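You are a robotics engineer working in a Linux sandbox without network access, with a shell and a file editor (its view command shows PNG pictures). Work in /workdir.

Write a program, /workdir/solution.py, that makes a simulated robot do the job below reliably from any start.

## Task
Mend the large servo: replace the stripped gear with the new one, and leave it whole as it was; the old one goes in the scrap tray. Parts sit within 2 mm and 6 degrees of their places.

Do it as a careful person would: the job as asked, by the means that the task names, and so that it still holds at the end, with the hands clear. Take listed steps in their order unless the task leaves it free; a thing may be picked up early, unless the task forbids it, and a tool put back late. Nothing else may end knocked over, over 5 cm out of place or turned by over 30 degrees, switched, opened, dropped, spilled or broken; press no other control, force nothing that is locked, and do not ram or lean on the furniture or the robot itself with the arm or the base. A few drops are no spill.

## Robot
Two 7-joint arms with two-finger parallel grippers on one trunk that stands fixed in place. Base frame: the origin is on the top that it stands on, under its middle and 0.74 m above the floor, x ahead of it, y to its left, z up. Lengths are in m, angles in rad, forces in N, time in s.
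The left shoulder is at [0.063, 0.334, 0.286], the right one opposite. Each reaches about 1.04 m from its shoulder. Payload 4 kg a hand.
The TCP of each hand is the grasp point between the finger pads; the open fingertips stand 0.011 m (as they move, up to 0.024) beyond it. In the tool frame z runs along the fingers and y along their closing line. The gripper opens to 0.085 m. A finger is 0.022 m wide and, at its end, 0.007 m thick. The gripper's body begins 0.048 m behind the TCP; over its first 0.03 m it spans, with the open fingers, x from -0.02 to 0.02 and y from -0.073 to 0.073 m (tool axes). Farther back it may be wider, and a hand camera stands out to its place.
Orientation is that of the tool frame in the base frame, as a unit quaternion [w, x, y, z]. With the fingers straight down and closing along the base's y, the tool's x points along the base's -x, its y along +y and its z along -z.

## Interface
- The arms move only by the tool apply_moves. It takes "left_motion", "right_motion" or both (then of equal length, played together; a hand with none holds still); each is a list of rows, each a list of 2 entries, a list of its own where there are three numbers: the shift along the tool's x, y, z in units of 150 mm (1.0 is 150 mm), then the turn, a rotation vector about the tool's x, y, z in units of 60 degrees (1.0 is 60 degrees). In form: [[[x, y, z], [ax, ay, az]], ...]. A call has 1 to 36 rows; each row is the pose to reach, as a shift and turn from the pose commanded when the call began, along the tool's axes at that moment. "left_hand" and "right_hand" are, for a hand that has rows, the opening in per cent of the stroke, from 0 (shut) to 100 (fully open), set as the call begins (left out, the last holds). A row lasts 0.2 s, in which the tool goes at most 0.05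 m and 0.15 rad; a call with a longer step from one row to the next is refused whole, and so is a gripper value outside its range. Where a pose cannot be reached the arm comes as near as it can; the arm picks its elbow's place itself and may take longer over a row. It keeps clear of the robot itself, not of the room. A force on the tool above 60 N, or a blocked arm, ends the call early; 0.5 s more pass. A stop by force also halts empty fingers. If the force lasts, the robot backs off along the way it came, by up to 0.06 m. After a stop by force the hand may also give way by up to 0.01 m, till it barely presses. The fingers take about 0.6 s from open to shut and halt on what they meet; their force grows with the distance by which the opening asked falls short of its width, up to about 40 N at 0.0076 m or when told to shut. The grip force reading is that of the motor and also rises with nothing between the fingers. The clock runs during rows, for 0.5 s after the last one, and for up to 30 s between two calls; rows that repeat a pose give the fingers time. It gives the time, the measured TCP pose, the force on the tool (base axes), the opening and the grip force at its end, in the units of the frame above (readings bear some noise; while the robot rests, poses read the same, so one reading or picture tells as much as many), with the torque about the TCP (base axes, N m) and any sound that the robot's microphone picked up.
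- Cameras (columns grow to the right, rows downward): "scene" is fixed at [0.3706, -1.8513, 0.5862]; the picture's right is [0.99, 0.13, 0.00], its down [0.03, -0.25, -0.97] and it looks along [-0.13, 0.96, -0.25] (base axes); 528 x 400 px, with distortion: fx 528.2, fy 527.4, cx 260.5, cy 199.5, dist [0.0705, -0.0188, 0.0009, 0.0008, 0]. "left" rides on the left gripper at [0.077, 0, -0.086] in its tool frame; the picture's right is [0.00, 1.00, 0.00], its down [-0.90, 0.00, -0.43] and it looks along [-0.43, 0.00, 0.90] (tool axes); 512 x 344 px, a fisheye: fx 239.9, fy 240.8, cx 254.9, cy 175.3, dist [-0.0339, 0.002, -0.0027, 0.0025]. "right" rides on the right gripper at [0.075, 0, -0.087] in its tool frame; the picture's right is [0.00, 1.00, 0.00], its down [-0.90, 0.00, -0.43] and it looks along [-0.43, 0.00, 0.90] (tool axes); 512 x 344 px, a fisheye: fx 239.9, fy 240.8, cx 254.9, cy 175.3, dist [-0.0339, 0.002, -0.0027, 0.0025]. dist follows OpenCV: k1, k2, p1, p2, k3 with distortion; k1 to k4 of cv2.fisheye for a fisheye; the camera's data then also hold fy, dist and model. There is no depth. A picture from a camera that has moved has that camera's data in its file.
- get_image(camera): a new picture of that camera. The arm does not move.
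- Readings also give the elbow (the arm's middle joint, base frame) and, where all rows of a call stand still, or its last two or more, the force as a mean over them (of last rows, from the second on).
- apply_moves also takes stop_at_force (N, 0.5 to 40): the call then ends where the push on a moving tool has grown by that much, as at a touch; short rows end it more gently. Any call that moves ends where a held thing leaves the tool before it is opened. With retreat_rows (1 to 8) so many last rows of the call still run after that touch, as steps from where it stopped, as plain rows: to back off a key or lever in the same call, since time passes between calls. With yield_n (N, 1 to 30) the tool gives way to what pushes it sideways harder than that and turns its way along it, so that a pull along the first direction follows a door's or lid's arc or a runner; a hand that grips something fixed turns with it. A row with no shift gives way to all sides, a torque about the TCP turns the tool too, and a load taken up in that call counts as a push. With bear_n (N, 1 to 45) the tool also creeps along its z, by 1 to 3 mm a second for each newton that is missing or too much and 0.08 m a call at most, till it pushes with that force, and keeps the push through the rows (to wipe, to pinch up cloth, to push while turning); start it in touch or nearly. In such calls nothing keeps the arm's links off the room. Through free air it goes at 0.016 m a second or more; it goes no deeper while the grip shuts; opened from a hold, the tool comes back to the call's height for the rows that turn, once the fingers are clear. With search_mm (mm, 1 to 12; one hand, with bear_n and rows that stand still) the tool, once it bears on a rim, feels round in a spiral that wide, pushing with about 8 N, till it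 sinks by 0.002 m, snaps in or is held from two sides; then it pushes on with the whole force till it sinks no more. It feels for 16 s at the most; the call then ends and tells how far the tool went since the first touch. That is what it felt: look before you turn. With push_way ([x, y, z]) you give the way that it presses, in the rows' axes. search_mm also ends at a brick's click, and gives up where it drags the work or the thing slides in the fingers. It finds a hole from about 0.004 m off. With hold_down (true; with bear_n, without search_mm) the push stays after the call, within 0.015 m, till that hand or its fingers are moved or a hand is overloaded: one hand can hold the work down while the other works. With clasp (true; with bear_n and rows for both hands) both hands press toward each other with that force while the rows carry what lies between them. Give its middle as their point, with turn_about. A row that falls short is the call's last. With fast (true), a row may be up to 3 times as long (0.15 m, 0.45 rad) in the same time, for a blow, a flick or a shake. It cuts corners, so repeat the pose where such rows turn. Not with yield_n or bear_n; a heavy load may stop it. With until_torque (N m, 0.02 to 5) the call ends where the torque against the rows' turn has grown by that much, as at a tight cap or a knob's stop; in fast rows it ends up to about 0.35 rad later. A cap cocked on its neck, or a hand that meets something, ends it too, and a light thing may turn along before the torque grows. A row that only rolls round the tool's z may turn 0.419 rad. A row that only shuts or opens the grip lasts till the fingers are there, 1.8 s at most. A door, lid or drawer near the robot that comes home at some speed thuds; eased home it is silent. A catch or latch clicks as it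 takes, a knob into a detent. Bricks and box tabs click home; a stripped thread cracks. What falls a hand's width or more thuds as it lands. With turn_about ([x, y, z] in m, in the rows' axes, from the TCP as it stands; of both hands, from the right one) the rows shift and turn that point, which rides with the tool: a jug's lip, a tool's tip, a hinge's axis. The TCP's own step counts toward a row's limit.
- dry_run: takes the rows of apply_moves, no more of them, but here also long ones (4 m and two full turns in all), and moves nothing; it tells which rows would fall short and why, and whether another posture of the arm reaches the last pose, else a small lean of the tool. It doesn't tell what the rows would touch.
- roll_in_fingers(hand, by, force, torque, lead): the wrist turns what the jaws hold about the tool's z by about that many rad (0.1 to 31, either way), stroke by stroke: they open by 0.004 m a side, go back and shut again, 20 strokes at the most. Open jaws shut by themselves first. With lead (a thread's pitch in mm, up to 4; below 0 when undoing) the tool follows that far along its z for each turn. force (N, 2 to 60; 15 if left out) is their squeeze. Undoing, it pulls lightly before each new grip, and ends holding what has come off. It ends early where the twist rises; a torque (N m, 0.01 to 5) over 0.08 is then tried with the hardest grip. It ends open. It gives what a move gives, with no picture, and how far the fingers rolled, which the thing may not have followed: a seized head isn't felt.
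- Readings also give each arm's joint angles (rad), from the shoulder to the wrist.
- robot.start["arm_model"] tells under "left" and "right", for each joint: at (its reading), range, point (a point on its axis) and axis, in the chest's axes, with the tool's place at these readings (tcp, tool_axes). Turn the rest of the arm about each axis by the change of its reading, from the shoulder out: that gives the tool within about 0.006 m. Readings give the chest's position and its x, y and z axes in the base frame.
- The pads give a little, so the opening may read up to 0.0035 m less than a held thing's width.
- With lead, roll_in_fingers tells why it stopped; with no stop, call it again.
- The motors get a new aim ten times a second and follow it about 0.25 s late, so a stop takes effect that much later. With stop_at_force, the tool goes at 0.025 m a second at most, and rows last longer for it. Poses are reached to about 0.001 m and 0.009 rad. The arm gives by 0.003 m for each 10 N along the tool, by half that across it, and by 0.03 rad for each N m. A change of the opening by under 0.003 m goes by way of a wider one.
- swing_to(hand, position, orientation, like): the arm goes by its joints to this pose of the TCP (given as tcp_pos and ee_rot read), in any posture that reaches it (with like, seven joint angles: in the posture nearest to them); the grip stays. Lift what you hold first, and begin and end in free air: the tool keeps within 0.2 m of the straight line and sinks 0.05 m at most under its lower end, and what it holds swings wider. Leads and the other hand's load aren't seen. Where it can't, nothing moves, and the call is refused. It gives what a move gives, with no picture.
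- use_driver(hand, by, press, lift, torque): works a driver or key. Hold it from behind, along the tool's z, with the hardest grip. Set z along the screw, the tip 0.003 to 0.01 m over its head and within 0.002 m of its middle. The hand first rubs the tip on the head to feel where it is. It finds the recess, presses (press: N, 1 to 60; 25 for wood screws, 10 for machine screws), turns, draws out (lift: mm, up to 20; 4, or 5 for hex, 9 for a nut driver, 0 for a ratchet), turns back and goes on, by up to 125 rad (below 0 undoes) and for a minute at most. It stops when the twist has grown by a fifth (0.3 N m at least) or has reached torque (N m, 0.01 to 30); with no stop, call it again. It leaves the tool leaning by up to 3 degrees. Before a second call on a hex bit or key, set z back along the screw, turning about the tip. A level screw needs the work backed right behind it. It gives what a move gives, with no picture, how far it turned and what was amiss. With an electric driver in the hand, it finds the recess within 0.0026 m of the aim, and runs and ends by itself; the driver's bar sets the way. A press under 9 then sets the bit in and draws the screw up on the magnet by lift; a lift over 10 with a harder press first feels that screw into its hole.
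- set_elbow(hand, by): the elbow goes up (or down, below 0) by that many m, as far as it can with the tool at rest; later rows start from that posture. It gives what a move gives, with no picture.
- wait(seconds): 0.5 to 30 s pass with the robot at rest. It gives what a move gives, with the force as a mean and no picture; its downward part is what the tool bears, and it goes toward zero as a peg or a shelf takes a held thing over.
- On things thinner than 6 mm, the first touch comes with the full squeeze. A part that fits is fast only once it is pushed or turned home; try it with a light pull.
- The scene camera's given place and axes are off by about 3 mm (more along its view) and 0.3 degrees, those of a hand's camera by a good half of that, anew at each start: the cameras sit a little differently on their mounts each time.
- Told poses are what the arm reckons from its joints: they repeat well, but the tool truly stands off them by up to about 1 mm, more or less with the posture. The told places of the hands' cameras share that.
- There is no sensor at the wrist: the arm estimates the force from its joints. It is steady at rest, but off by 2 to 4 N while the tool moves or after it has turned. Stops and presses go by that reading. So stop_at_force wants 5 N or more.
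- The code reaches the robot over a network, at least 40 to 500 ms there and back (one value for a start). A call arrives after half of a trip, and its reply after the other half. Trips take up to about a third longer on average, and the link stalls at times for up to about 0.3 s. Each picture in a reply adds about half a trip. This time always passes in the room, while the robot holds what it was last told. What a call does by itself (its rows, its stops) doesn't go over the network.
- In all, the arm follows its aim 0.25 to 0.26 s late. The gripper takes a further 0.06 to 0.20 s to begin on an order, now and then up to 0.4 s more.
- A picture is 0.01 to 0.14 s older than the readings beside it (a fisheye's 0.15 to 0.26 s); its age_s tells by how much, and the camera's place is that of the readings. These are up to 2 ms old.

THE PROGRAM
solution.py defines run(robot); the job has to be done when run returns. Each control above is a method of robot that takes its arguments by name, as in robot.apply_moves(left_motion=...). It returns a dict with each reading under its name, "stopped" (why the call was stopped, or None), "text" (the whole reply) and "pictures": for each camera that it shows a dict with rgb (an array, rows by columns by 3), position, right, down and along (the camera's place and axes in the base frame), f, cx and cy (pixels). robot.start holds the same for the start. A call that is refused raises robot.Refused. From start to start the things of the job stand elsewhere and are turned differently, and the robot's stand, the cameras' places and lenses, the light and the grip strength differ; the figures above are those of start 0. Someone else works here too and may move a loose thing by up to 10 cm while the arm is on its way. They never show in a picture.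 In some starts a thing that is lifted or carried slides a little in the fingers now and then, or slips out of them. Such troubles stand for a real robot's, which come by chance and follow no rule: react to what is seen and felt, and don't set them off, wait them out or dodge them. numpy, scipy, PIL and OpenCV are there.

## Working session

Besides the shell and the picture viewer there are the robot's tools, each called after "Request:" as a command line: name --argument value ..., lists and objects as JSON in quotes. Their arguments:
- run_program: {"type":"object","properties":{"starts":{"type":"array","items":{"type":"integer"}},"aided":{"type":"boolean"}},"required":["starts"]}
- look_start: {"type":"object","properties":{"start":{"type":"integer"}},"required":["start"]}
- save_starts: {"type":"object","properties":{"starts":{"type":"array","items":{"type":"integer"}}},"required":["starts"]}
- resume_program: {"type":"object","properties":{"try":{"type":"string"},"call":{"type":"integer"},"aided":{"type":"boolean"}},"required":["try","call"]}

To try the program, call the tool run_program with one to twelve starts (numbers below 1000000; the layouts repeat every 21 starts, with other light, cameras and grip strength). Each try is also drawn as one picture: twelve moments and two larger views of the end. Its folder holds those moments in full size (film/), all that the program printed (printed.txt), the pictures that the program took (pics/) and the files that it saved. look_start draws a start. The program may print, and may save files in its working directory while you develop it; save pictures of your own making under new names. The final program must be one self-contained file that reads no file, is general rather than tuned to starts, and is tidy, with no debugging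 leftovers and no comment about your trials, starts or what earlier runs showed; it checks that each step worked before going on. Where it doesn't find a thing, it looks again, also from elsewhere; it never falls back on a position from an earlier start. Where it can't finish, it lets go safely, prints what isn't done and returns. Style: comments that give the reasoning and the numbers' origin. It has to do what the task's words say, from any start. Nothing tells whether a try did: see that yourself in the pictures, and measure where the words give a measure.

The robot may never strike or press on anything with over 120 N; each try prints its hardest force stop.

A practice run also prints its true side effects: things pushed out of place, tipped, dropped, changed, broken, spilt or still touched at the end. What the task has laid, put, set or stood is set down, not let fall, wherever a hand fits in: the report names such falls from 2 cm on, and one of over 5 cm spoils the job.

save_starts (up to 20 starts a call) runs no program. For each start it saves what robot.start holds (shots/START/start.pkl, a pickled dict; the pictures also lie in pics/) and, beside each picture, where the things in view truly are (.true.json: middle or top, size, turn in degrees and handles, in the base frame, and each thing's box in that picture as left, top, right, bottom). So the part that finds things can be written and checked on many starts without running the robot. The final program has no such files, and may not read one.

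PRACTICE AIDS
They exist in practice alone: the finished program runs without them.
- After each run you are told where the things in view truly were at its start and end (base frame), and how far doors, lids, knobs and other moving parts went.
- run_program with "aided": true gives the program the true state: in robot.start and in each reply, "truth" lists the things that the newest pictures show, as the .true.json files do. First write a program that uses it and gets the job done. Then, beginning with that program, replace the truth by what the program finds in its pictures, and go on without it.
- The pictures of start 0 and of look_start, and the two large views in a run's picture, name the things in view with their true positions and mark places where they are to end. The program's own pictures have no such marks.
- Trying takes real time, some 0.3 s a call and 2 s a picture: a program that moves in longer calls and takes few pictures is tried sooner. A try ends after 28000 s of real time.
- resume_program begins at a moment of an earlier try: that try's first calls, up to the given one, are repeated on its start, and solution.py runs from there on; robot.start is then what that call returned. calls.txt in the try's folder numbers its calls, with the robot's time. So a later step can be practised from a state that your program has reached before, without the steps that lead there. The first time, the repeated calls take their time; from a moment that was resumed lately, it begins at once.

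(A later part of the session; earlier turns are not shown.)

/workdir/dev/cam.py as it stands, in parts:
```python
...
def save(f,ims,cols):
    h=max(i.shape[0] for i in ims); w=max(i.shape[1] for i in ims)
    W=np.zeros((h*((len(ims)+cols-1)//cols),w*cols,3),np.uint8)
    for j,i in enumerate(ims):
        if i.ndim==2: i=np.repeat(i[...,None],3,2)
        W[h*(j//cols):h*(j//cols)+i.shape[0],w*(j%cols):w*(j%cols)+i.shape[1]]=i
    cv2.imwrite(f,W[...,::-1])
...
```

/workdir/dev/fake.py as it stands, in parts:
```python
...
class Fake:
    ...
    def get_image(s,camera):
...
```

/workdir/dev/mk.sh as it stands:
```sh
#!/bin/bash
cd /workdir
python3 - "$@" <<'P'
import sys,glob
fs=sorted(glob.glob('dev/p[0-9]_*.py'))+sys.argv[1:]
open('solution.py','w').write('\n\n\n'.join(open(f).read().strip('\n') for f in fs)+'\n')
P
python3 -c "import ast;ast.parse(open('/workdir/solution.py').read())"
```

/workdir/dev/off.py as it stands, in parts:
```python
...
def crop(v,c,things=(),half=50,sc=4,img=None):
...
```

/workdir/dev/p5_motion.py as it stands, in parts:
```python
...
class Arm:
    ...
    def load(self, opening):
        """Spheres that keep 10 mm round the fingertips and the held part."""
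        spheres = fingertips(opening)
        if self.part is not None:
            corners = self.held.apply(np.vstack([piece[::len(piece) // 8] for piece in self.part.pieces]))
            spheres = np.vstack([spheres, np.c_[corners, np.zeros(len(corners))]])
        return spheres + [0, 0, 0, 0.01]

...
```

View /workdir/runs/030_start2112/film.png

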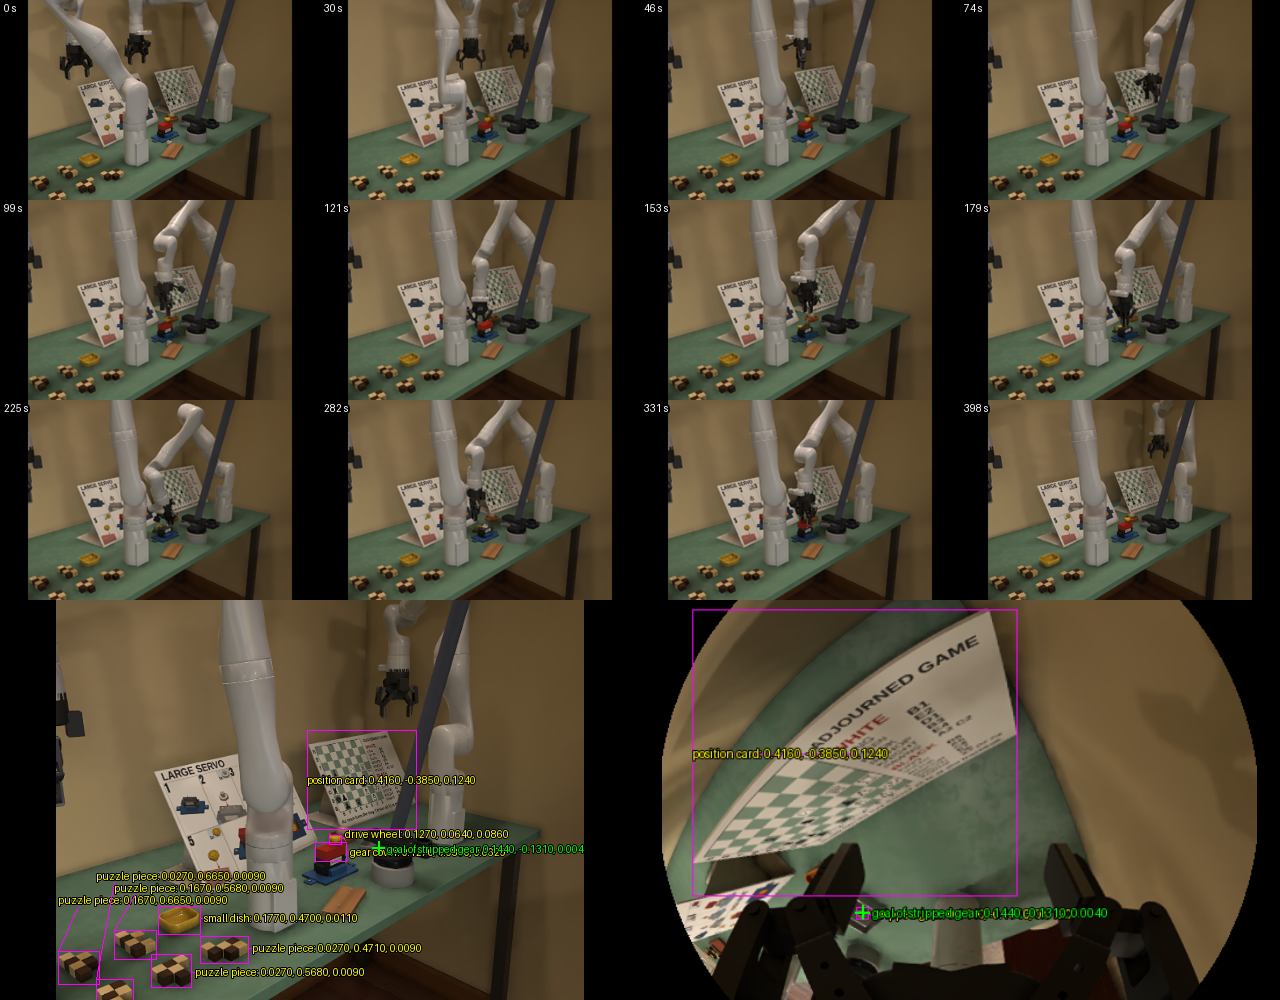

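```bash
cd /workdir && cp solution.py keep/v7.py && mkdir -p keep/v7_src && cp dev/p[0-9]_*.py keep/v7_src/
```

```text
(no output)
```

Request:
run_program --starts '[6300,6301,6302,6303,6304,6305,6306,6307,6308,6309,6310,6311]'

```text
start 6300: the program ran to its end; ended at 438 s after 232 calls; force stops 0; side effects: none; picture: runs/031_start6300/film.png
truly, at the start (base frame, m): new gear middle [0.071, -0.227, 0.012], turned 65.0 degrees; gear cover middle [0.123, -0.23, 0.062], turned 90.0 degrees; drive wheel middle [0.123, -0.214, 0.086], turned 90.0 degrees; scrap top [0.262, -0.112, 0.004], turned 114.0 degrees; puzzle piece middle [0.223, -0.621, 0.009], turned 3.0 degrees; gear holder middle [0.214, -0.41, 0.011], turned 84.0 degrees; scrap tray middle [0.262, -0.112, 0.012], turned 114.0 degrees; puzzle piece middle [0.223, -0.718, 0.009], turned 179.0 degrees
truly, at the end (base frame, m): gear cover middle [0.123, -0.23, 0.062], turned 89.0 degrees; drive wheel middle [0.123, -0.215, 0.086], turned 91.0 degrees; stripped gear middle [0.262, -0.113, 0.012], turned 60.0 degrees; scrap top [0.262, -0.112, 0.004], turned 114.0 degrees; puzzle piece middle [0.223, -0.718, 0.009], turned 179.0 degrees; puzzle piece middle [0.083, -0.718, 0.009], turned -1.0 degrees; puzzle piece middle [0.223, -0.621, 0.009], turned 3.0 degrees; small dish middle [0.073, -0.62, 0.011], turned 90.0 degrees; puzzle piece middle [0.223, -0.815, 0.009], turned 87.0 degrees; puzzle piece middle [0.083, -0.815, 0.009], turned 92.0 degrees; gear holder middle [0.214, -0.41, 0.011], turned 84.0 degrees
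Trying again: the output gear slipped out of the fingers.
The servo is mended, and the stripped gear lies in the scrap tray.

start 6301: the program ran to its end; ended at 297 s after 185 calls; force stops 0; side effects: none; picture: runs/031_start6301/film.png
truly, at the start (base frame, m): new gear middle [0.161, 0.321, 0.008], turned 45.0 degrees; gear cover middle [0.177, 0.03, 0.062], turned -90.0 degrees; drive wheel middle [0.177, 0.014, 0.086], turned -90.0 degrees; scrap top [0.275, -0.013, 0.004], turned 92.0 degrees; leaflet middle [0.504, 0.001, 0.133], turned -94.0 degrees; small dish middle [0.227, 0.42, 0.011], turned -90.0 degrees; scrap tray middle [0.275, -0.013, 0.012], turned 92.0 degrees; puzzle piece middle [0.217, 0.518, 0.009], turned 179.0 degrees; trackball ball middle [0.238, -0.247, 0.025], turned 179.0 degrees
truly, at the end (base frame, m): new gear middle [0.177, 0.033, 0.06], turned -45.0 degrees; gear cover middle [0.177, 0.03, 0.062], turned -90.0 degrees; drive wheel middle [0.177, 0.014, 0.086], turned -91.0 degrees; stripped gear middle [0.275, -0.013, 0.012], turned -119.0 degrees; scrap top [0.275, -0.013, 0.004], turned 92.0 degrees; position card middle [0.466, -0.435, 0.124], turned -90.0 degrees; puzzle piece middle [0.217, 0.615, 0.009], turned -88.0 degrees; puzzle piece middle [0.077, 0.615, 0.009], turned -93.0 degrees; puzzle piece middle [0.217, 0.518, 0.009], turned 179.0 degrees; puzzle piece middle [0.077, 0.518, 0.009], turned -1.0 degrees; puzzle piece middle [0.077, 0.421, 0.009], turned -177.0 degrees; small dish middle [0.227, 0.42, 0.011], turned -90.0 degrees; trackball ball middle [0.238, -0.247, 0.025], turned 179.0 degrees; small dish middle [0.238, -0.247, 0.011], turned -84.0 degrees
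The servo is mended, and the stripped gear lies in the scrap tray.

start 6302: the program ran to its end; ended at 316 s after 185 calls; force stops 0; side effects: none; picture: runs/031_start6302/film.png
truly, at the start (base frame, m): new gear middle [0.266, 0.554, 0.008], turned -84.0 degrees; gear cover middle [0.173, 0.52, 0.062], turned 90.0 degrees; drive wheel middle [0.173, 0.536, 0.086], turned 90.0 degrees; scrap top [0.093, 0.598, 0.004], turned 62.0 degrees; puzzle piece middle [0.273, 0.032, 0.009], turned 179.0 degrees; trackball ball middle [0.099, 0.749, 0.025], turned 16.0 degrees; puzzle piece middle [0.273, 0.129, 0.009], turned 3.0 degrees; scrap tray middle [0.093, 0.598, 0.012], turned 62.0 degrees; small dish middle [0.099, 0.749, 0.011], turned 113.0 degrees; puzzle piece middle [0.273, -0.065, 0.009], turned 87.0 degrees; puzzle piece middle [0.133, 0.032, 0.009], turned -1.0 degrees; small dish middle [0.123, 0.13, 0.011], turned 90.0 degrees; puzzle piece middle [0.133, -0.065, 0.009], turned 92.0 degrees; leaflet middle [-0.119, 0.442, 0.133], turned 84.0 degrees; gear holder middle [0.22, 0.323, 0.011], turned 117.0 degrees
truly, at the end (base frame, m): gear cover middle [0.173, 0.52, 0.062], turned 89.0 degrees; drive wheel middle [0.173, 0.536, 0.086], turned 90.0 degrees; stripped gear middle [0.093, 0.599, 0.012], turned 120.0 degrees; scrap top [0.093, 0.598, 0.004], turned 62.0 degrees; trackball ball middle [0.099, 0.749, 0.025], turned 16.0 degrees; small dish middle [0.099, 0.749, 0.011], turned 113.0 degrees; scrap tray middle [0.093, 0.598, 0.012], turned 62.0 degrees; leaflet middle [-0.119, 0.442, 0.133], turned 84.0 degrees; puzzle piece middle [0.273, -0.065, 0.009], turned 87.0 degrees
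The servo is mended, and the stripped gear lies in the scrap tray.

start 6303: the program ran to its end; ended at 346 s after 197 calls; force stops 0; side effects: none; picture: runs/031_start6303/film.png
truly, at the start (base frame, m): new gear middle [0.119, 0.22, 0.02], turned -101.0 degrees; gear cover middle [0.177, 0.03, 0.062], turned -90.0 degrees; drive wheel middle [0.177, 0.014, 0.086], turned -90.0 degrees; scrap top [0.067, -0.151, 0.004], turned -92.0 degrees; leaflet middle [0.461, 0.106, 0.133], turned -91.0 degrees; trackball ball middle [0.246, -0.151, 0.025], turned 167.0 degrees; small dish middle [0.246, -0.151, 0.011], turned -96.0 degrees; small dish middle [0.227, 0.42, 0.011], turned -90.0 degrees; gear holder middle [0.136, 0.198, 0.011], turned -112.0 degrees; position card middle [0.466, -0.435, 0.124], turned -90.0 degrees
truly, at the end (base frame, m): new gear middle [0.177, 0.033, 0.06], turned -8.0 degrees; gear cover middle [0.177, 0.03, 0.062], turned -90.0 degrees; drive wheel middle [0.177, 0.014, 0.086], turned -91.0 degrees; stripped gear middle [0.067, -0.15, 0.012], turned -119.0 degrees; scrap top [0.068, -0.151, 0.004], turned -92.0 degrees; position card middle [0.466, -0.435, 0.124], turned -90.0 degrees; puzzle piece middle [0.217, 0.615, 0.009], turned -88.0 degrees; puzzle piece middle [0.077, 0.615, 0.009], turned -93.0 degrees; puzzle piece middle [0.217, 0.518, 0.009], turned 179.0 degrees; puzzle piece middle [0.077, 0.518, 0.009], turned -1.0 degrees; puzzle piece middle [0.077, 0.421, 0.009], turned -177.0 degrees; small dish middle [0.227, 0.42, 0.011], turned -90.0 degrees
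The servo is mended, and the stripped gear lies in the scrap tray.

start 6304: the program ran to its end; ended at 309 s after 187 calls; force stops 0; side effects: none; picture: runs/031_start6304/film.png
truly, at the start (base frame, m): new gear middle [0.258, -0.01, 0.008], turned 113.0 degrees; gear cover middle [0.177, 0.03, 0.062], turned -90.0 degrees; drive wheel middle [0.177, 0.014, 0.086], turned -90.0 degrees; scrap top [0.198, -0.187, 0.004], turned -79.0 degrees; leaflet middle [0.499, 0.025, 0.133], turned -90.0 degrees; position card middle [0.466, -0.435, 0.124], turned -90.0 degrees; trackball ball middle [0.327, -0.087, 0.025], turned 179.0 degrees; small dish middle [0.327, -0.087, 0.011], turned -84.0 degrees; scrap tray middle [0.198, -0.187, 0.012], turned -79.0 degrees; small dish middle [0.227, 0.42, 0.011], turned -90.0 degrees
truly, at the end (base frame, m): new gear middle [0.177, 0.033, 0.06], turned 174.0 degrees; gear cover middle [0.177, 0.03, 0.062], turned -90.0 degrees; drive wheel middle [0.177, 0.015, 0.086], turned -90.0 degrees; stripped gear middle [0.197, -0.186, 0.012], turned -150.0 degrees; scrap top [0.198, -0.187, 0.004], turned -79.0 degrees; position card middle [0.466, -0.435, 0.124], turned -90.0 degrees; puzzle piece middle [0.217, 0.615, 0.009], turned -88.0 degrees; puzzle piece middle [0.077, 0.615, 0.009], turned -93.0 degrees; puzzle piece middle [0.217, 0.518, 0.009], turned 179.0 degrees; puzzle piece middle [0.077, 0.518, 0.009], turned -1.0 degrees; puzzle piece middle [0.077, 0.421, 0.009], turned -177.0 degrees; small dish middle [0.227, 0.42, 0.011], turned -90.0 degrees
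The servo is mended, and the stripped gear lies in the scrap tray.

start 6305: the program ran to its end; ended at 330 s after 191 calls; force stops 0; side effects: none; picture: runs/031_start6305/film.png
truly, at the start (base frame, m): new gear middle [0.217, 0.014, 0.008], turned 166.0 degrees; gear cover middle [0.127, 0.03, 0.062], turned -90.0 degrees; drive wheel middle [0.127, 0.014, 0.086], turned -90.0 degrees; scrap top [0.099, -0.204, 0.004], turned -54.0 degrees; leaflet middle [0.429, 0.07, 0.133], turned -95.0 degrees; position card middle [0.416, -0.435, 0.124], turned -90.0 degrees; trackball ball middle [0.26, -0.085, 0.025], turned -173.0 degrees; small dish middle [0.26, -0.085, 0.011], turned -76.0 degrees
truly, at the end (base frame, m): new gear middle [0.127, 0.033, 0.06], turned 151.0 degrees; output gear middle [0.127, 0.015, 0.069], turned -90.0 degrees; gear cover middle [0.127, 0.03, 0.062], turned -90.0 degrees; drive wheel middle [0.127, 0.015, 0.086], turned -90.0 degrees; stripped gear middle [0.101, -0.205, 0.012], turned -29.0 degrees; scrap top [0.099, -0.204, 0.004], turned -54.0 degrees; position card middle [0.416, -0.435, 0.124], turned -90.0 degrees; puzzle piece middle [0.167, 0.615, 0.009], turned -88.0 degrees; puzzle piece middle [0.167, 0.518, 0.009], turned 179.0 degrees; puzzle piece middle [0.027, 0.518, 0.009], turned -1.0 degrees; small dish middle [0.177, 0.42, 0.011], turned -90.0 degrees; puzzle piece middle [0.027, 0.421, 0.009], turned -177.0 degrees
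The servo is mended, and the stripped gear lies in the scrap tray.

start 6306: the program ran to its end; ended at 372 s after 193 calls; force stops 0; side effects: none; picture: runs/031_start6306/film.png
truly, at the start (base frame, m): new gear middle [0.095, -0.154, 0.008], turned 88.0 degrees; gear cover middle [0.123, -0.23, 0.062], turned 90.0 degrees; drive wheel middle [0.123, -0.214, 0.086], turned 90.0 degrees; scrap top [0.135, -0.009, 0.004], turned 65.0 degrees; gear holder middle [0.248, -0.42, 0.011], turned 130.0 degrees; puzzle piece middle [0.223, -0.621, 0.009], turned 3.0 degrees
truly, at the end (base frame, m): gear cover middle [0.123, -0.23, 0.062], turned 90.0 degrees; drive wheel middle [0.123, -0.215, 0.086], turned 91.0 degrees; stripped gear middle [0.136, -0.01, 0.012], turned 30.0 degrees; scrap top [0.135, -0.009, 0.004], turned 65.0 degrees; puzzle piece middle [0.223, -0.718, 0.009], turned 179.0 degrees; puzzle piece middle [0.083, -0.718, 0.009], turned -1.0 degrees; puzzle piece middle [0.223, -0.621, 0.009], turned 3.0 degrees; small dish middle [0.073, -0.62, 0.011], turned 90.0 degrees; puzzle piece middle [0.223, -0.815, 0.009], turned 87.0 degrees; puzzle piece middle [0.083, -0.815, 0.009], turned 92.0 degrees; gear holder middle [0.248, -0.42, 0.011], turned 130.0 degrees
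The servo is mended, and the stripped gear lies in the scrap tray.

start 6307: the program ran to its end; ended at 364 s after 194 calls; force stops 0; side effects: none; picture: runs/031_start6307/film.png
truly, at the start (base frame, m): new gear middle [0.064, 0.237, 0.008], turned 51.0 degrees; gear cover middle [0.177, 0.03, 0.062], turned -90.0 degrees; drive wheel middle [0.177, 0.014, 0.086], turned -90.0 degrees; scrap top [0.133, -0.146, 0.004], turned -58.0 degrees; trackball ball middle [0.295, -0.176, 0.025], turned 154.0 degrees; leaflet middle [0.366, 0.134, 0.133], turned -91.0 degrees; small dish middle [0.295, -0.176, 0.011], turned -109.0 degrees; position card middle [0.466, -0.435, 0.124], turned -90.0 degrees; gear holder middle [0.2, 0.225, 0.011], turned -100.0 degrees; scrap tray middle [0.133, -0.146, 0.012], turned -58.0 degrees; small dish middle [0.227, 0.42, 0.011], turned -90.0 degrees
truly, at the end (base frame, m): gear cover middle [0.177, 0.03, 0.062], turned -90.0 degrees; drive wheel middle [0.177, 0.015, 0.086], turned -91.0 degrees; stripped gear middle [0.134, -0.145, 0.012], turned -120.0 degrees; scrap top [0.133, -0.146, 0.004], turned -58.0 degrees; position card middle [0.466, -0.435, 0.124], turned -90.0 degrees; puzzle piece middle [0.217, 0.615, 0.009], turned -88.0 degrees; puzzle piece middle [0.077, 0.615, 0.009], turned -93.0 degrees; puzzle piece middle [0.217, 0.518, 0.009], turned 179.0 degrees; puzzle piece middle [0.077, 0.518, 0.009], turned -1.0 degrees; puzzle piece middle [0.077, 0.421, 0.009], turned -177.0 degrees; small dish middle [0.227, 0.42, 0.011], turned -90.0 degrees
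The servo is mended, and the stripped gear lies in the scrap tray.

start 6308: the program ran to its end; ended at 518 s after 261 calls; force stops 0; side effects: none; picture: runs/031_start6308/film.png
truly, at the start (base frame, m): new gear middle [0.204, 0.071, 0.008], turned -47.0 degrees; gear cover middle [0.127, 0.03, 0.062], turned -90.0 degrees; drive wheel middle [0.127, 0.014, 0.086], turned -90.0 degrees; scrap top [0.11, -0.124, 0.004], turned -65.0 degrees; leaflet middle [0.446, 0.055, 0.133], turned -92.0 degrees; trackball ball middle [0.28, -0.053, 0.025], turned 150.0 degrees; small dish middle [0.28, -0.053, 0.011], turned -113.0 degrees; position card middle [0.416, -0.435, 0.124], turned -90.0 degrees; scrap tray middle [0.11, -0.124, 0.012], turned -65.0 degrees
truly, at the end (base frame, m): new gear middle [0.127, 0.033, 0.06], turned -101.0 degrees; gear cover middle [0.127, 0.03, 0.062], turned -91.0 degrees; drive wheel middle [0.127, 0.015, 0.086], turned -90.0 degrees; stripped gear middle [0.113, -0.123, 0.012], turned -91.0 degrees; scrap top [0.11, -0.124, 0.004], turned -65.0 degrees; position card middle [0.423, -0.447, 0.124], turned -93.0 degrees; puzzle piece middle [0.167, 0.615, 0.009], turned -88.0 degrees; puzzle piece middle [0.027, 0.615, 0.009], turned -93.0 degrees; puzzle piece middle [0.167, 0.518, 0.009], turned 179.0 degrees; puzzle piece middle [0.027, 0.518, 0.009], turned -1.0 degrees; small dish middle [0.177, 0.42, 0.011], turned -90.0 degrees; puzzle piece middle [0.027, 0.421, 0.009], turned -177.0 degrees
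Trying again: the gear cover slipped out of the fingers.
Trying again: the gear cover doesn't go home.
Trying again: the gear cover doesn't go home.
The servo is mended, and the stripped gear lies in the scrap tray.

start 6309: the program ran to its end; ended at 379 s after 185 calls; force stops 0; side effects: none; picture: runs/031_start6309/film.png
truly, at the start (base frame, m): new gear middle [0.224, 0.107, 0.008], turned -107.0 degrees; gear cover middle [0.177, 0.03, 0.062], turned -90.0 degrees; drive wheel middle [0.177, 0.014, 0.086], turned -90.0 degrees; scrap top [0.15, -0.123, 0.004], turned -76.0 degrees; leaflet middle [0.477, 0.06, 0.133], turned -81.0 degrees; trackball ball middle [0.281, -0.237, 0.025], turned -160.0 degrees; small dish middle [0.281, -0.237, 0.011], turned -63.0 degrees; position card middle [0.466, -0.435, 0.124], turned -90.0 degrees; scrap tray middle [0.15, -0.123, 0.012], turned -76.0 degrees
truly, at the end (base frame, m): new gear middle [0.177, 0.033, 0.06], turned -107.0 degrees; gear cover middle [0.177, 0.03, 0.062], turned -90.0 degrees; drive wheel middle [0.177, 0.015, 0.086], turned -90.0 degrees; stripped gear middle [0.154, -0.101, 0.012], turned -90.0 degrees; scrap top [0.15, -0.123, 0.004], turned -76.0 degrees; position card middle [0.466, -0.435, 0.124], turned -90.0 degrees; puzzle piece middle [0.217, 0.615, 0.009], turned -88.0 degrees; puzzle piece middle [0.077, 0.615, 0.009], turned -93.0 degrees; puzzle piece middle [0.217, 0.518, 0.009], turned 179.0 degrees; puzzle piece middle [0.077, 0.518, 0.009], turned -1.0 degrees; puzzle piece middle [0.077, 0.421, 0.009], turned -177.0 degrees; small dish middle [0.227, 0.42, 0.011], turned -90.0 degrees; trackball ball middle [0.281, -0.237, 0.025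], turned -160.0 degrees; small dish middle [0.281, -0.237, 0.011], turned -63.0 degrees
The servo is mended, and the stripped gear lies in the scrap tray.

start 6310: the program ran to its end; ended at 299 s after 182 calls; force stops 0; side effects: none; picture: runs/031_start6310/film.png
truly, at the start (base frame, m): new gear middle [0.26, 0.147, 0.008], turned 53.0 degrees; gear cover middle [0.177, 0.03, 0.062], turned -90.0 degrees; drive wheel middle [0.177, 0.014, 0.086], turned -90.0 degrees; scrap top [0.182, -0.138, 0.004], turned -100.0 degrees; leaflet middle [0.453, 0.067, 0.133], turned -89.0 degrees; trackball ball middle [0.289, -0.137, 0.025], turned 155.0 degrees; small dish middle [0.289, -0.137, 0.011], turned -109.0 degrees; position card middle [0.466, -0.435, 0.124], turned -90.0 degrees; scrap tray middle [0.182, -0.138, 0.012], turned -100.0 degrees; small dish middle [0.227, 0.42, 0.011], turned -90.0 degrees
truly, at the end (base frame, m): new gear middle [0.177, 0.033, 0.06], turned 7.0 degrees; gear cover middle [0.177, 0.03, 0.062], turned -90.0 degrees; drive wheel middle [0.177, 0.015, 0.086], turned -91.0 degrees; stripped gear middle [0.184, -0.118, 0.012], turned -90.0 degrees; position card middle [0.466, -0.435, 0.124], turned -90.0 degrees; puzzle piece middle [0.217, 0.615, 0.009], turned -88.0 degrees; puzzle piece middle [0.077, 0.615, 0.009], turned -93.0 degrees; puzzle piece middle [0.217, 0.518, 0.009], turned 179.0 degrees; puzzle piece middle [0.077, 0.518, 0.009], turned -1.0 degrees; puzzle piece middle [0.077, 0.421, 0.009], turned -177.0 degrees; small dish middle [0.227, 0.42, 0.011], turned -90.0 degrees; trackball ball middle [0.289, -0.137, 0.025], turned 155.0 degrees; small dish middle [0.289, -0.137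, 0.011], turned -109.0 degrees
The servo is mended, and the stripped gear lies in the scrap tray.

start 6311: the program ran to its end; ended at 394 s after 222 calls; force stops 0; side effects: none; picture: runs/031_start6311/film.png
truly, at the start (base frame, m): new gear middle [0.124, 0.007, 0.011], turned 0.0 degrees; gear cover middle [0.177, 0.03, 0.062], turned -90.0 degrees; drive wheel middle [0.177, 0.014, 0.086], turned -90.0 degrees; scrap top [0.274, 0.076, 0.004], turned -76.0 degrees; leaflet middle [0.449, 0.009, 0.133], turned -89.0 degrees; trackball ball middle [0.24, -0.149, 0.025], turned -177.0 degrees; small dish middle [0.24, -0.149, 0.011], turned -80.0 degrees; position card middle [0.466, -0.435, 0.124], turned -90.0 degrees; scrap tray middle [0.274, 0.076, 0.012], turned -76.0 degrees; small dish middle [0.227, 0.42, 0.011], turned -90.0 degrees; puzzle piece middle [0.217, 0.518, 0.009], turned 179.0 degrees
truly, at the end (base frame, m): gear cover middle [0.177, 0.03, 0.062], turned -90.0 degrees; drive wheel middle [0.177, 0.014, 0.086], turned -89.0 degrees; stripped gear middle [0.275, 0.076, 0.012], turned -90.0 degrees; scrap top [0.274, 0.076, 0.004], turned -76.0 degrees; position card middle [0.466, -0.435, 0.124], turned -90.0 degrees; puzzle piece middle [0.217, 0.615, 0.009], turned -88.0 degrees; puzzle piece middle [0.077, 0.615, 0.009], turned -93.0 degrees; puzzle piece middle [0.217, 0.518, 0.009], turned 179.0 degrees; puzzle piece middle [0.077, 0.518, 0.009], turned -1.0 degrees; puzzle piece middle [0.077, 0.421, 0.009], turned -177.0 degrees; small dish middle [0.227, 0.42, 0.011], turned -90.0 degrees
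Trying again: the gear cover is no longer where it was.
The servo is mended, and the stripped gear lies in the scrap tray.
```

```bash
cd /workdir; ls runs/031_start6308/ runs/031_start6308/film; ls runs/031_start6308/pics | grep png | tr '\n' ' '; python3 - <<'E'
import json,glob
for f in sorted(glob.glob('/workdir/runs/031_start6308/pics/*.json')):
    if 'true' in f: continue
    c=json.load(open(f)); print(f[-15:],[round(x,3) for x in c['position']],[round(x,2) for x in c['along']], c.get('time'))
E
grep -v apply_moves runs/031_start6308/calls.txt | tr '\n' ';'; cat dev/x_debug.py
```

```text
runs/031_start6308/:
calls.txt
film
film.png
pics
printed.txt
solution.py

runs/031_start6308/film:
00_0s.png
01_24s.png
02_50s.png
03_78s.png
04_100s.png
05_128s.png
06_162s.png
07_203s.png
08_255s.png
09_338s.png
10_427s.png
11_518s.png
000_left.png 000_right.png 000_scene.png 007_left.png 008_right.png 012_right.png 013_left.png 018_left.png 019_right.png 026_right.png 032_right.png 036_right.png 041_right.png 044_right.png 049_right.png 053_right.png 056_right.png 060_right.png 078_right.png 092_right.png 095_right.png 100_right.png 107_right.png 111_right.png 126_right.png 134_right.png 142_right.png 147_right.png 150_right.png 166_right.png 181_right.png 220_right.png 258_right.png 273_right.png 292_right.png 295_right.png 300_right.png s/000_left.json [0.399, 0.267, 0.44] [0.43, -0.0, -0.9] None
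/000_right.json [0.358, -0.154, 0.396] [0.43, 0.0, -0.9] None
/000_scene.json [-0.621, 0.941, 0.393] [0.65, -0.74, -0.16] None
s/007_left.json [0.495, 0.331, 0.408] [-0.43, -0.0, -0.9] None
/008_right.json [0.495, -0.33, 0.407] [-0.43, 0.0, -0.9] None
/012_right.json [0.438, -0.547, 0.407] [-0.37, 0.21, -0.9] None
s/013_left.json [0.309, -0.026, 0.407] [-0.25, 0.35, -0.9] None
s/018_left.json [0.173, 0.75, 0.407] [-0.11, -0.42, -0.9] None
/019_right.json [0.31, 0.026, 0.407] [-0.25, -0.35, -0.9] None
/026_right.json [0.03, 0.068, 0.237] [0.37, 0.21, -0.9] None
/032_right.json [0.188, 0.145, 0.213] [-0.32, -0.56, -0.77] None
/036_right.json [0.09, 0.096, 0.237] [0.22, -0.37, -0.9] None
/041_right.json [0.148, -0.195, 0.232] [-0.21, 0.37, -0.9] None
/044_right.json [0.175, -0.092, 0.232] [-0.37, -0.22, -0.9] None
/049_right.json [0.135, 0.107, 0.182] [0.37, -0.22, -0.9] None
/053_right.json [0.258, 0.171, 0.158] [-0.32, -0.56, -0.77] None
/056_right.json [0.3, 0.013, 0.158] [-0.55, 0.32, -0.77] None
/060_right.json [0.2, 0.033, 0.244] [-0.42, -0.1, -0.9] None
/078_right.json [0.128, 0.118, 0.216] [-0.01, -0.43, -0.9] None
/092_right.json [0.24, 0.235, 0.243] [-0.0, -0.43, -0.9] None
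/095_right.json [0.306, 0.198, 0.182] [-0.37, -0.21, -0.9] None
/100_right.json [0.175, 0.197, 0.182] [0.38, -0.21, -0.9] None
/107_right.json [0.279, 0.095, 0.182] [-0.22, 0.38, -0.9] None
/111_right.json [0.199, -0.005, 0.231] [-0.42, 0.12, -0.9] None
/126_right.json [0.147, 0.107, 0.221] [-0.11, -0.42, -0.9] None
/134_right.json [0.139, -0.03, 0.158] [-0.16, -0.58, -0.8] None
/142_right.json [0.11, -0.048, 0.212] [0.0, -0.43, -0.9] None
/147_right.json [0.046, -0.161, 0.212] [0.37, 0.22, -0.9] None
/150_right.json [0.133, 0.091, 0.169] [0.42, -0.11, -0.9] None
/166_right.json [0.255, -0.047, 0.179] [-0.31, -0.3, -0.9] None
/181_right.json [0.242, 0.246, 0.168] [-0.01, -0.43, -0.9] None
/220_right.json [0.305, -0.086, 0.168] [-0.22, -0.37, -0.9] None
/258_right.json [-0.021, 0.236, 0.168] [0.21, -0.38, -0.9] None
/273_right.json [0.221, 0.093, 0.167] [0.11, -0.42, -0.9] None
/292_right.json [0.128, 0.107, 0.233] [0.0, -0.43, -0.9] None
/295_right.json [0.11, -0.049, 0.212] [0.0, -0.43, -0.9] None
/300_right.json [0.046, -0.161, 0.212] [0.37, 0.21, -0.9] None
5 12.8 s get_image;6 13.1 s get_image;9 18.1 s get_image;10 18.3 s get_image;14 28.2 s get_image;15 28.5 s get_image;16 28.9 s dry_run;19 37.6 s set_elbow;20 37.7 s get_image;21 38.0 s dry_run;25 45.6 s get_image;26 46.8 s dry_run;28 49.7 s get_image;29 50.1 s dry_run;32 56.5 s get_image;33 56.9 s dry_run;35 60.3 s get_image;36 60.9 s dry_run;39 66.1 s get_image;40 66.4 s dry_run;42 69.8 s get_image;43 70.1 s dry_run;45 73.6 s get_image;46 77.5 s dry_run;48 80.0 s get_image;54 90.1 s dry_run;60 100.4 s dry_run;62 104.2 s get_image;68 114.7 s dry_run;71 120.3 s dry_run;73 121.8 s get_image;74 122.0 s dry_run;76 124.7 s get_image;77 125.0 s dry_run;80 129.8 s get_image;81 130.0 s dry_run;85 139.4 s set_elbow;86 139.4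 s get_image;87 143.8 s dry_run;89 146.1 s get_image;94 153.5 s dry_run;100 163.9 s dry_run;102 167.3 s get_image;107 174.7 s dry_run;109 177.5 s get_image;114 185.5 s dry_run;116 187.2 s get_image;117 187.4 s dry_run;120 192.3 s get_image;121 193.1 s dry_run;123 195.4 s get_image;135 218.7 s dry_run;137 220.8 s get_image;148 239.2 s dry_run;150 241.5 s get_image;175 327.9 s dry_run;182 340.0 s dry_run;184 341.3 s get_image;209 432.6 s dry_run;216 444.8 s dry_run;218 446.1 s get_image;230 467.4 s dry_run;232 469.2 s get_image;248 497.5 s dry_run;250 498.8 s get_image;251 499.0 s dry_run;253 500.9 s get_image;254 501.1 s dry_run;257 505.9 s get_image;import pickle as _pk, time as _tm, traceback as _tb, sys as _sys
_run=run
def run(robot):
    np.set_printoptions(precision=1,suppress=True,linewidth=250)
    F=open('log.txt','w'); V=[]; S=dict(n=0,truth={},t=0)
    def log(*a): print(f"[{S['n']} {S['t']:.0f}s]",*a,file=F,flush=True)
    globals()['log']=log
    class R:
        Refused=robot.Refused; start=robot.start
        def __getattr__(s,k):
            def call(**kw):
                o=getattr(robot,k)(**kw); S['n']+=1; S['t']=o.get('time',S['t'])
                if k=='get_image': S['truth']={t['name']:t for t in o.get('truth') or []}; S['raw']=o.get('truth')
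                if k=='set_elbow': log('   set_elbow',o[kw['hand']+'_joint angles'],o[kw['hand']+'_tcp_pos'],[t[:200] for t in o['text'].split('\n') if not t.startswith(('left','right','chest','time'))])
                return o
            return call
    def mm(p): return None if p is None else f"{p.p*1000} yaw {np.degrees(p.yaw):.1f} tilt {np.degrees(p.tilt):.1f}"
    def tru(n):
        t=S['truth'].get(n); return t and f"TRUE {t['centre']} z {t['foot_top_z']} yaw {t['yaw']} tilt {t['tilt']}"
    def hook(c,name,after=None,before=None):
        f=getattr(c,name)
        def g(s,*a,**k):
            if before: before(s,*a,**k)
            r=f(s,*a,**k)
            if after: after(r,s,*a,**k)
            return r
        setattr(c,name,g)
    def play(r,s,poses,opening=None,**o):
        fr=_sys._getframe(2); names=[]
        while fr and len(names)<3:
            if fr.f_code.co_name not in('g','_follow','travel_to_best'): names.append(fr.f_code.co_name)
            fr=fr.f_back
        e=np.linalg.norm(s.solve(s.measured[None])[1][0]-s.read('elbow'))
        ex=[t[:70] for t in s.link.readings['text'].split('\n') if t.startswith(('heard','the ','stopped'))]
        log('   ',s.name[0],'<'.join(names),len(poses),mm(s.measured),'err',(s.measured.p-s.pose.p)*1000,'F',s.read('wrist_force'),f'w {s.width*1000:.1f} elb {e*1000:.0f}','q',' '.join('%.2f'%q for q in s.read('joint angles')[[1,2,4,5,6]]),*ex)
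    hook(Arm,'_play',play)
    hook(Trouble,'__init__',before=lambda s,*a: log('TROUBLE',*a, '|', [t[:200] for t in J[0].link.readings['text'].split('\n') if not t.startswith(('left','right','chest','time'))]))
    J=[]; hook(Job,'__init__',lambda r,s,*a: J.append(s))
    def look(v,s,arm):
        P=dict(v.picture); P.update(tcp=v.tool.p,R=v.tool.R,w=arm.width,arm=arm.name,truth=S.get('raw'),mount=arm.mount,call=S['n'],part=arm.part and arm.part.name,held=arm.part and (arm.held.p,arm.held.R),
            poses={t.name:(t.pose.p,t.pose.R) for t in s.bench.things if t.pose is not None}); V.append(P)
        log('  look',len(V)-1,arm.name,*( ['holding',mm(arm.measured*arm.held),tru(arm.part.name)] if arm.part else []))
    hook(Scout,'look',look)
    BF=globals().setdefault('_BF',best_fit); cnt=[0]
    def bf(v,t,*a,**k):
        r=BF(v,t,*a,**k); cnt[0]=cnt[0]+1 if len(a)>3 else 0
        if len(a)<3 or cnt[0]==3: log('  best_fit',t.name,mm(r),f'match {agreement(v,t,r):.2f}',tru(t.name))
        return r
    globals()['best_fit']=bf
    hook(Scout,'confirm',lambda r,s,v,t,*a,**k: log('  confirm',t.name,r,mm(t.pose),'match %.2f sight %.2f'%s.unhidden(s.views[-1:],t,(t.pose or t.last_pose).apply(t.middle)[2])[0].agreement(t,t.pose or t.last_pose),tru(t.name)))
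    hook(Scout,'sees_gear_in',lambda r,s,t: log('  in_tray',r,tru('stripped gear')))
    RW=globals().setdefault('_RW',roundabout_way)
    def rw(a,b,c):
        t=_tm.process_time(); r=RW(a,b,c); log('  roundabout',r and len(r),f'{_tm.process_time()-t:.1f}s',a*100,b*100); return r
    globals()['roundabout_way']=rw
    hook(Arm,'refuses',lambda r,s,p: r and log('  refuses',mm(p),s.link.readings['text'][24:130]))
    hook(Scout,'find_servo',lambda r,s,t,*a: log('servo',mm(t.pose),tru('gear cover')))
    hook(Scout,'calibrate',lambda r,s,arm,t,*a: log('calibrated',arm.name,arm.mount*1000,mm(t.pose),tru('gear cover')))
    hook(Scout,'find_part',lambda r,s,t,*a,**k: log('found',t.name,mm(t.pose),tru(t.name)))
    hook(Job,'persist',before=lambda s,f,*p: log('STEP',f.__name__,*[q.name for q in p],f'cpu {_tm.process_time():.0f}'))
    hook(Job,'look_over',lambda r,s: log('  look_over',['%.2f'%agreement(s.scout.views[-1:],p,s.seat(p)) for p in s.parts[:2]],'pops',s.link.pops,'snaps',s.link.snaps,[(t['name'],t['centre'],t['foot_top_z'],t['tilt']) for t in S['raw'] or [] if t['name'] in [p.name for p in s.parts]]))
    hook(Job,'insert',before=lambda s,a,p,g,*r: (s.scout.look(a),log('  insert',p.name,mm(g))))
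    try: globals().get('_test',_run)(R())
    except BaseException: log(_tb.format_exc()); print(_tb.format_exc()[-600:])
    finally:
        log('END',f'cpu {_tm.process_time():.0f}'); _pk.dump(V,open('views.pkl','wb'))
```

View /workdir/runs/031_start6308/film.png

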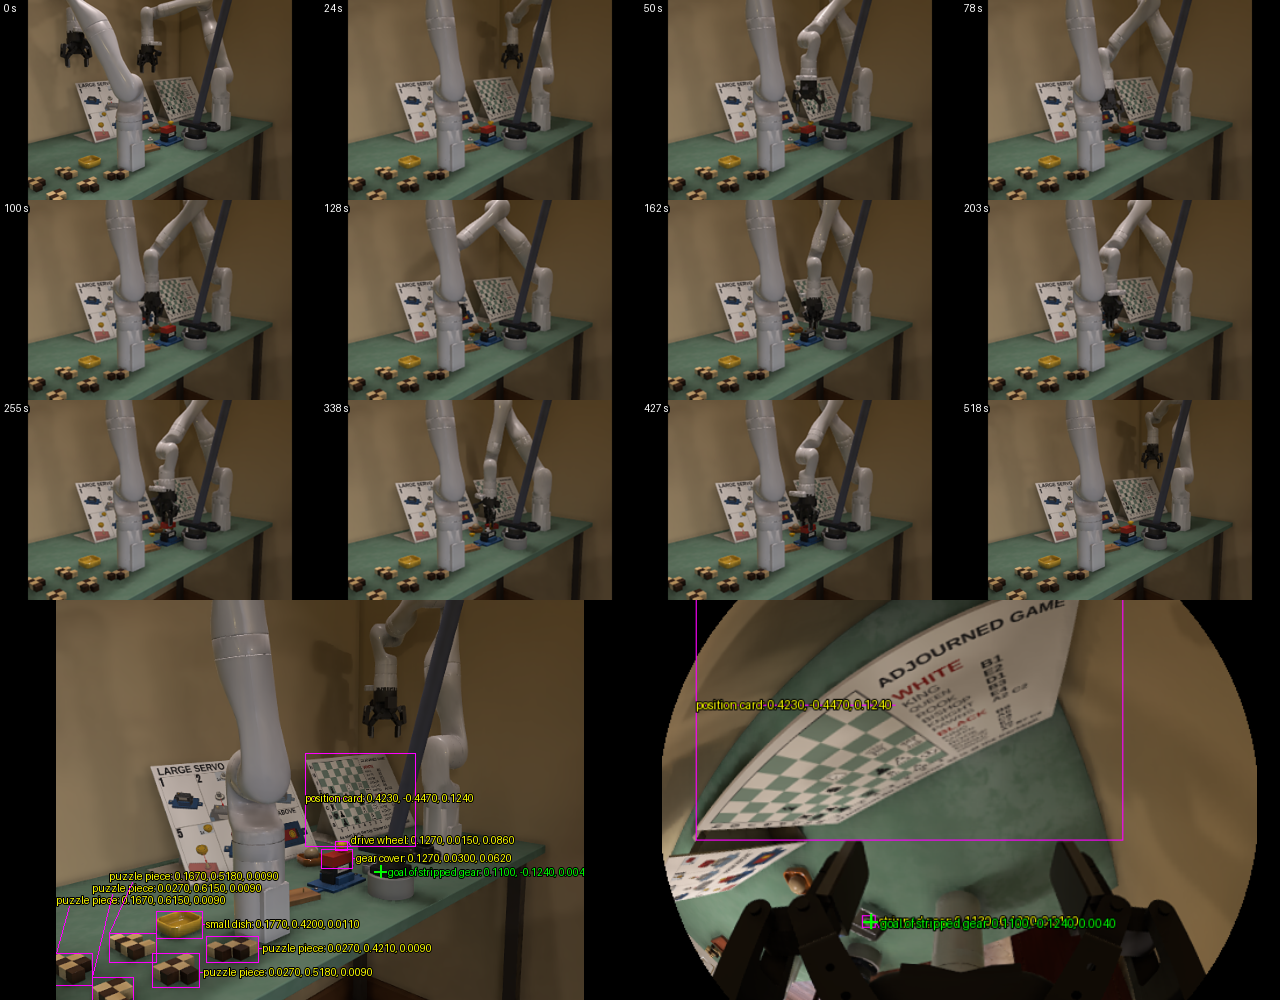

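```bash
cd /workdir && python3 - <<'E'
from PIL import Image, ImageDraw
import glob
fs=sorted(glob.glob('runs/031_start6308/film/*.png'))
print(Image.open(fs[0]).size)
W=Image.new('RGB',(4*300,3*260))
for i,f in enumerate(fs):
    im=Image.open(f).crop((230,110,380,240)).resize((300,260),Image.LANCZOS); d=ImageDraw.Draw(im); d.text((3,3),f[-12:-4],fill='yellow')
    for x in range(0,300,20): d.line([(x,30),(x,36)],fill='red')
    W.paste(im,((i%4)*300,(i//4)*260))
W.save('dev/chk_6308.png')
E
bash dev/mk.sh dev/x_debug.py
```

```text
(640, 400)
```

View /workdir/dev/chk_6308.png

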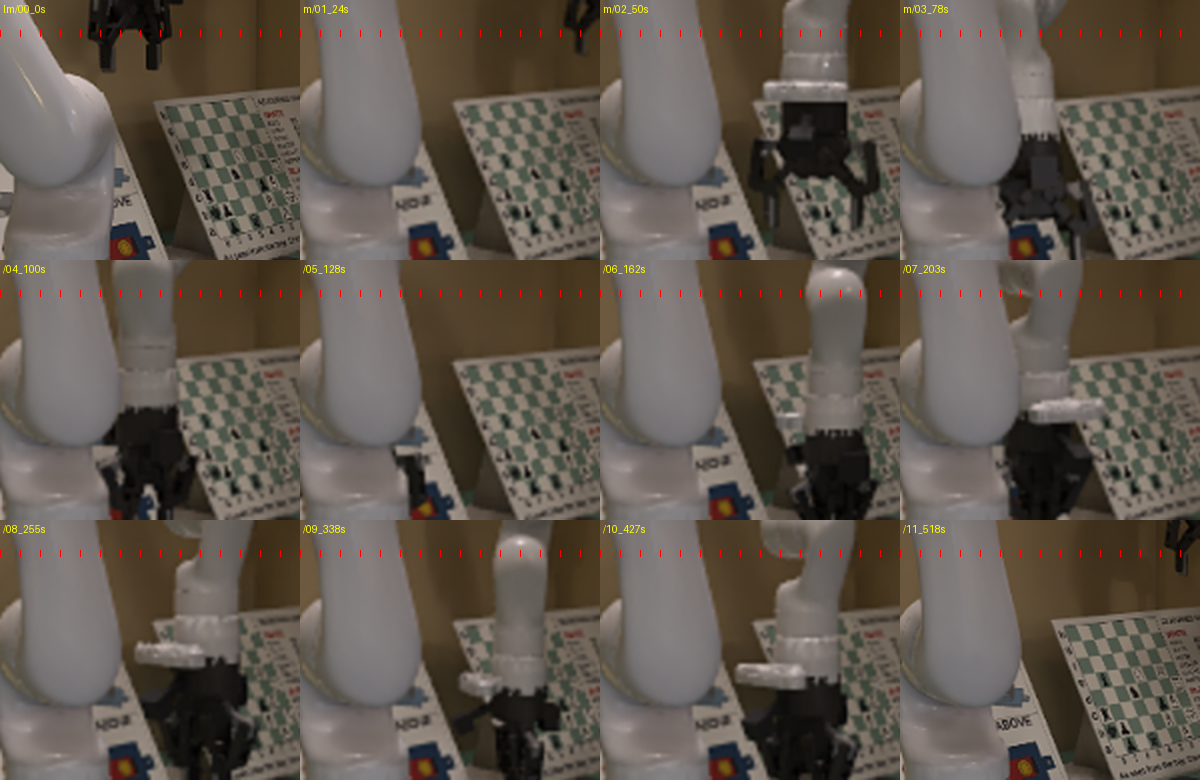

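Request:
run_program --starts '[6308]' --aided true

```text
start 6308: the program ran to its end; ended at 306 s after 195 calls; force stops 0; side effects: none; picture: runs/032_start6308/film.png
truly, at the start (base frame, m): new gear middle [0.204, 0.071, 0.008], turned -47.0 degrees; gear cover middle [0.127, 0.03, 0.062], turned -90.0 degrees; drive wheel middle [0.127, 0.014, 0.086], turned -90.0 degrees; scrap top [0.11, -0.124, 0.004], turned -65.0 degrees; leaflet middle [0.446, 0.055, 0.133], turned -92.0 degrees; trackball ball middle [0.28, -0.053, 0.025], turned 150.0 degrees; small dish middle [0.28, -0.053, 0.011], turned -113.0 degrees; position card middle [0.416, -0.435, 0.124], turned -90.0 degrees; scrap tray middle [0.11, -0.124, 0.012], turned -65.0 degrees
truly, at the end (base frame, m): new gear middle [0.127, 0.033, 0.06], turned -139.0 degrees; gear cover middle [0.127, 0.03, 0.062], turned -91.0 degrees; drive wheel middle [0.127, 0.015, 0.086], turned -90.0 degrees; stripped gear middle [0.112, -0.124, 0.012], turned -105.0 degrees; scrap top [0.11, -0.124, 0.004], turned -65.0 degrees; position card middle [0.416, -0.435, 0.124], turned -90.0 degrees; puzzle piece middle [0.167, 0.615, 0.009], turned -88.0 degrees; puzzle piece middle [0.027, 0.615, 0.009], turned -93.0 degrees; puzzle piece middle [0.167, 0.518, 0.009], turned 179.0 degrees; puzzle piece middle [0.027, 0.518, 0.009], turned -1.0 degrees; small dish middle [0.177, 0.42, 0.011], turned -90.0 degrees; puzzle piece middle [0.027, 0.421, 0.009], turned -177.0 degrees
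Trying again: the gear cover slipped out of the fingers.
The servo is mended, and the stripped gear lies in the scrap tray.
```

```bash
cd /workdir && cat > dev/probe.py <<'E'
import numpy as np
def run(robot):
    S=robot.start
    print({k:S[k] for k in S if k.startswith('right') or k=='time'})
    T={}
    for c in ('scene','right'):
        T.update({t['name']:t for t in robot.get_image(camera=c).get('truth') or []})
    for n in ('position card','gear cover','output gear','new gear'):
        t=T.get(n); print(n,t and (t['centre'],t['foot_top_z'],t['yaw'],t['tilt']))
E
cp dev/probe.py solution.py; tail -14 runs/031_start6308/calls.txt | tr '\n' ';'; echo; sed -n 14,22p runs/031_start6308/calls.txt | tr '\n' ';'; echo; sed -n 146,232p runs/031_start6308/calls.txt | cut -d' ' -f1,2,4 | sed 's/apply_moves//' | tr '\n' ';'; echo; grep -n "roundabout" runs/032_start6308/log.txt
```

```text
248 497.5 s dry_run;249 498.7 s apply_moves;250 498.8 s get_image;251 499.0 s dry_run;252 500.8 s apply_moves;253 500.9 s get_image;254 501.1 s dry_run;255 503.9 s apply_moves;256 505.9 s apply_moves;257 505.9 s get_image;258 509.2 s apply_moves;259 512.1 s apply_moves;260 514.9 s apply_moves;261 517.5 s apply_moves;
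14 28.2 s get_image;15 28.5 s get_image;16 28.9 s dry_run;17 31.7 s apply_moves;18 35.8 s apply_moves;19 37.6 s set_elbow;20 37.7 s get_image;21 38.0 s dry_run;22 40.8 s apply_moves;
146 237.5 ;147 239.1 ;148 239.2 dry_run;149 241.4 ;150 241.5 get_image;151 242.6 ;152 244.4 ;153 246.0 ;154 248.7 ;155 252.1 ;156 253.9 ;157 254.7 ;158 256.8 ;159 259.7 ;160 260.7 ;161 261.5 ;162 262.8 ;163 279.9 ;164 280.8 ;165 281.6 ;166 282.8 ;167 300.0 ;168 301.4 ;169 302.1 ;170 303.5 ;171 320.7 ;172 322.1 ;173 325.5 ;174 327.6 ;175 327.9 dry_run;176 331.7 ;177 332.7 ;178 334.8 ;179 337.0 ;180 338.4 ;181 339.9 ;182 340.0 dry_run;183 341.2 ;184 341.3 get_image;185 342.4 ;186 344.2 ;187 345.8 ;188 348.5 ;189 352.3 ;190 354.1 ;191 354.9 ;192 357.4 ;193 364.5 ;194 365.5 ;195 366.3 ;196 367.6 ;197 384.8 ;198 386.1 ;199 386.9 ;200 388.1 ;201 405.1 ;202 406.4 ;203 407.2 ;204 408.5 ;205 425.4 ;206 426.8 ;207 430.2 ;208 432.4 ;209 432.6 dry_run;210 436.2 ;211 437.2 ;212 439.3 ;213 441.8 ;214 443.1 ;215 444.7 ;216 444.8 dry_run;217 446.0 ;218 446.1 get_image;219 447.2 ;220 449.0 ;221 450.5 ;222 453.3 ;223 456.9 ;224 458.7 ;225 459.4 ;226 461.9 ;227 464.5 ;228 465.8 ;229 467.2 ;230 467.4 dry_run;231 469.1 ;232 469.2 get_image;
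197:[191 296s]   roundabout 4 0.2s [ 21.2  47.9  12.5 233.6   0.   -0. ] [ 36.  -18.8  32.    0.    0.   -0. ]
```

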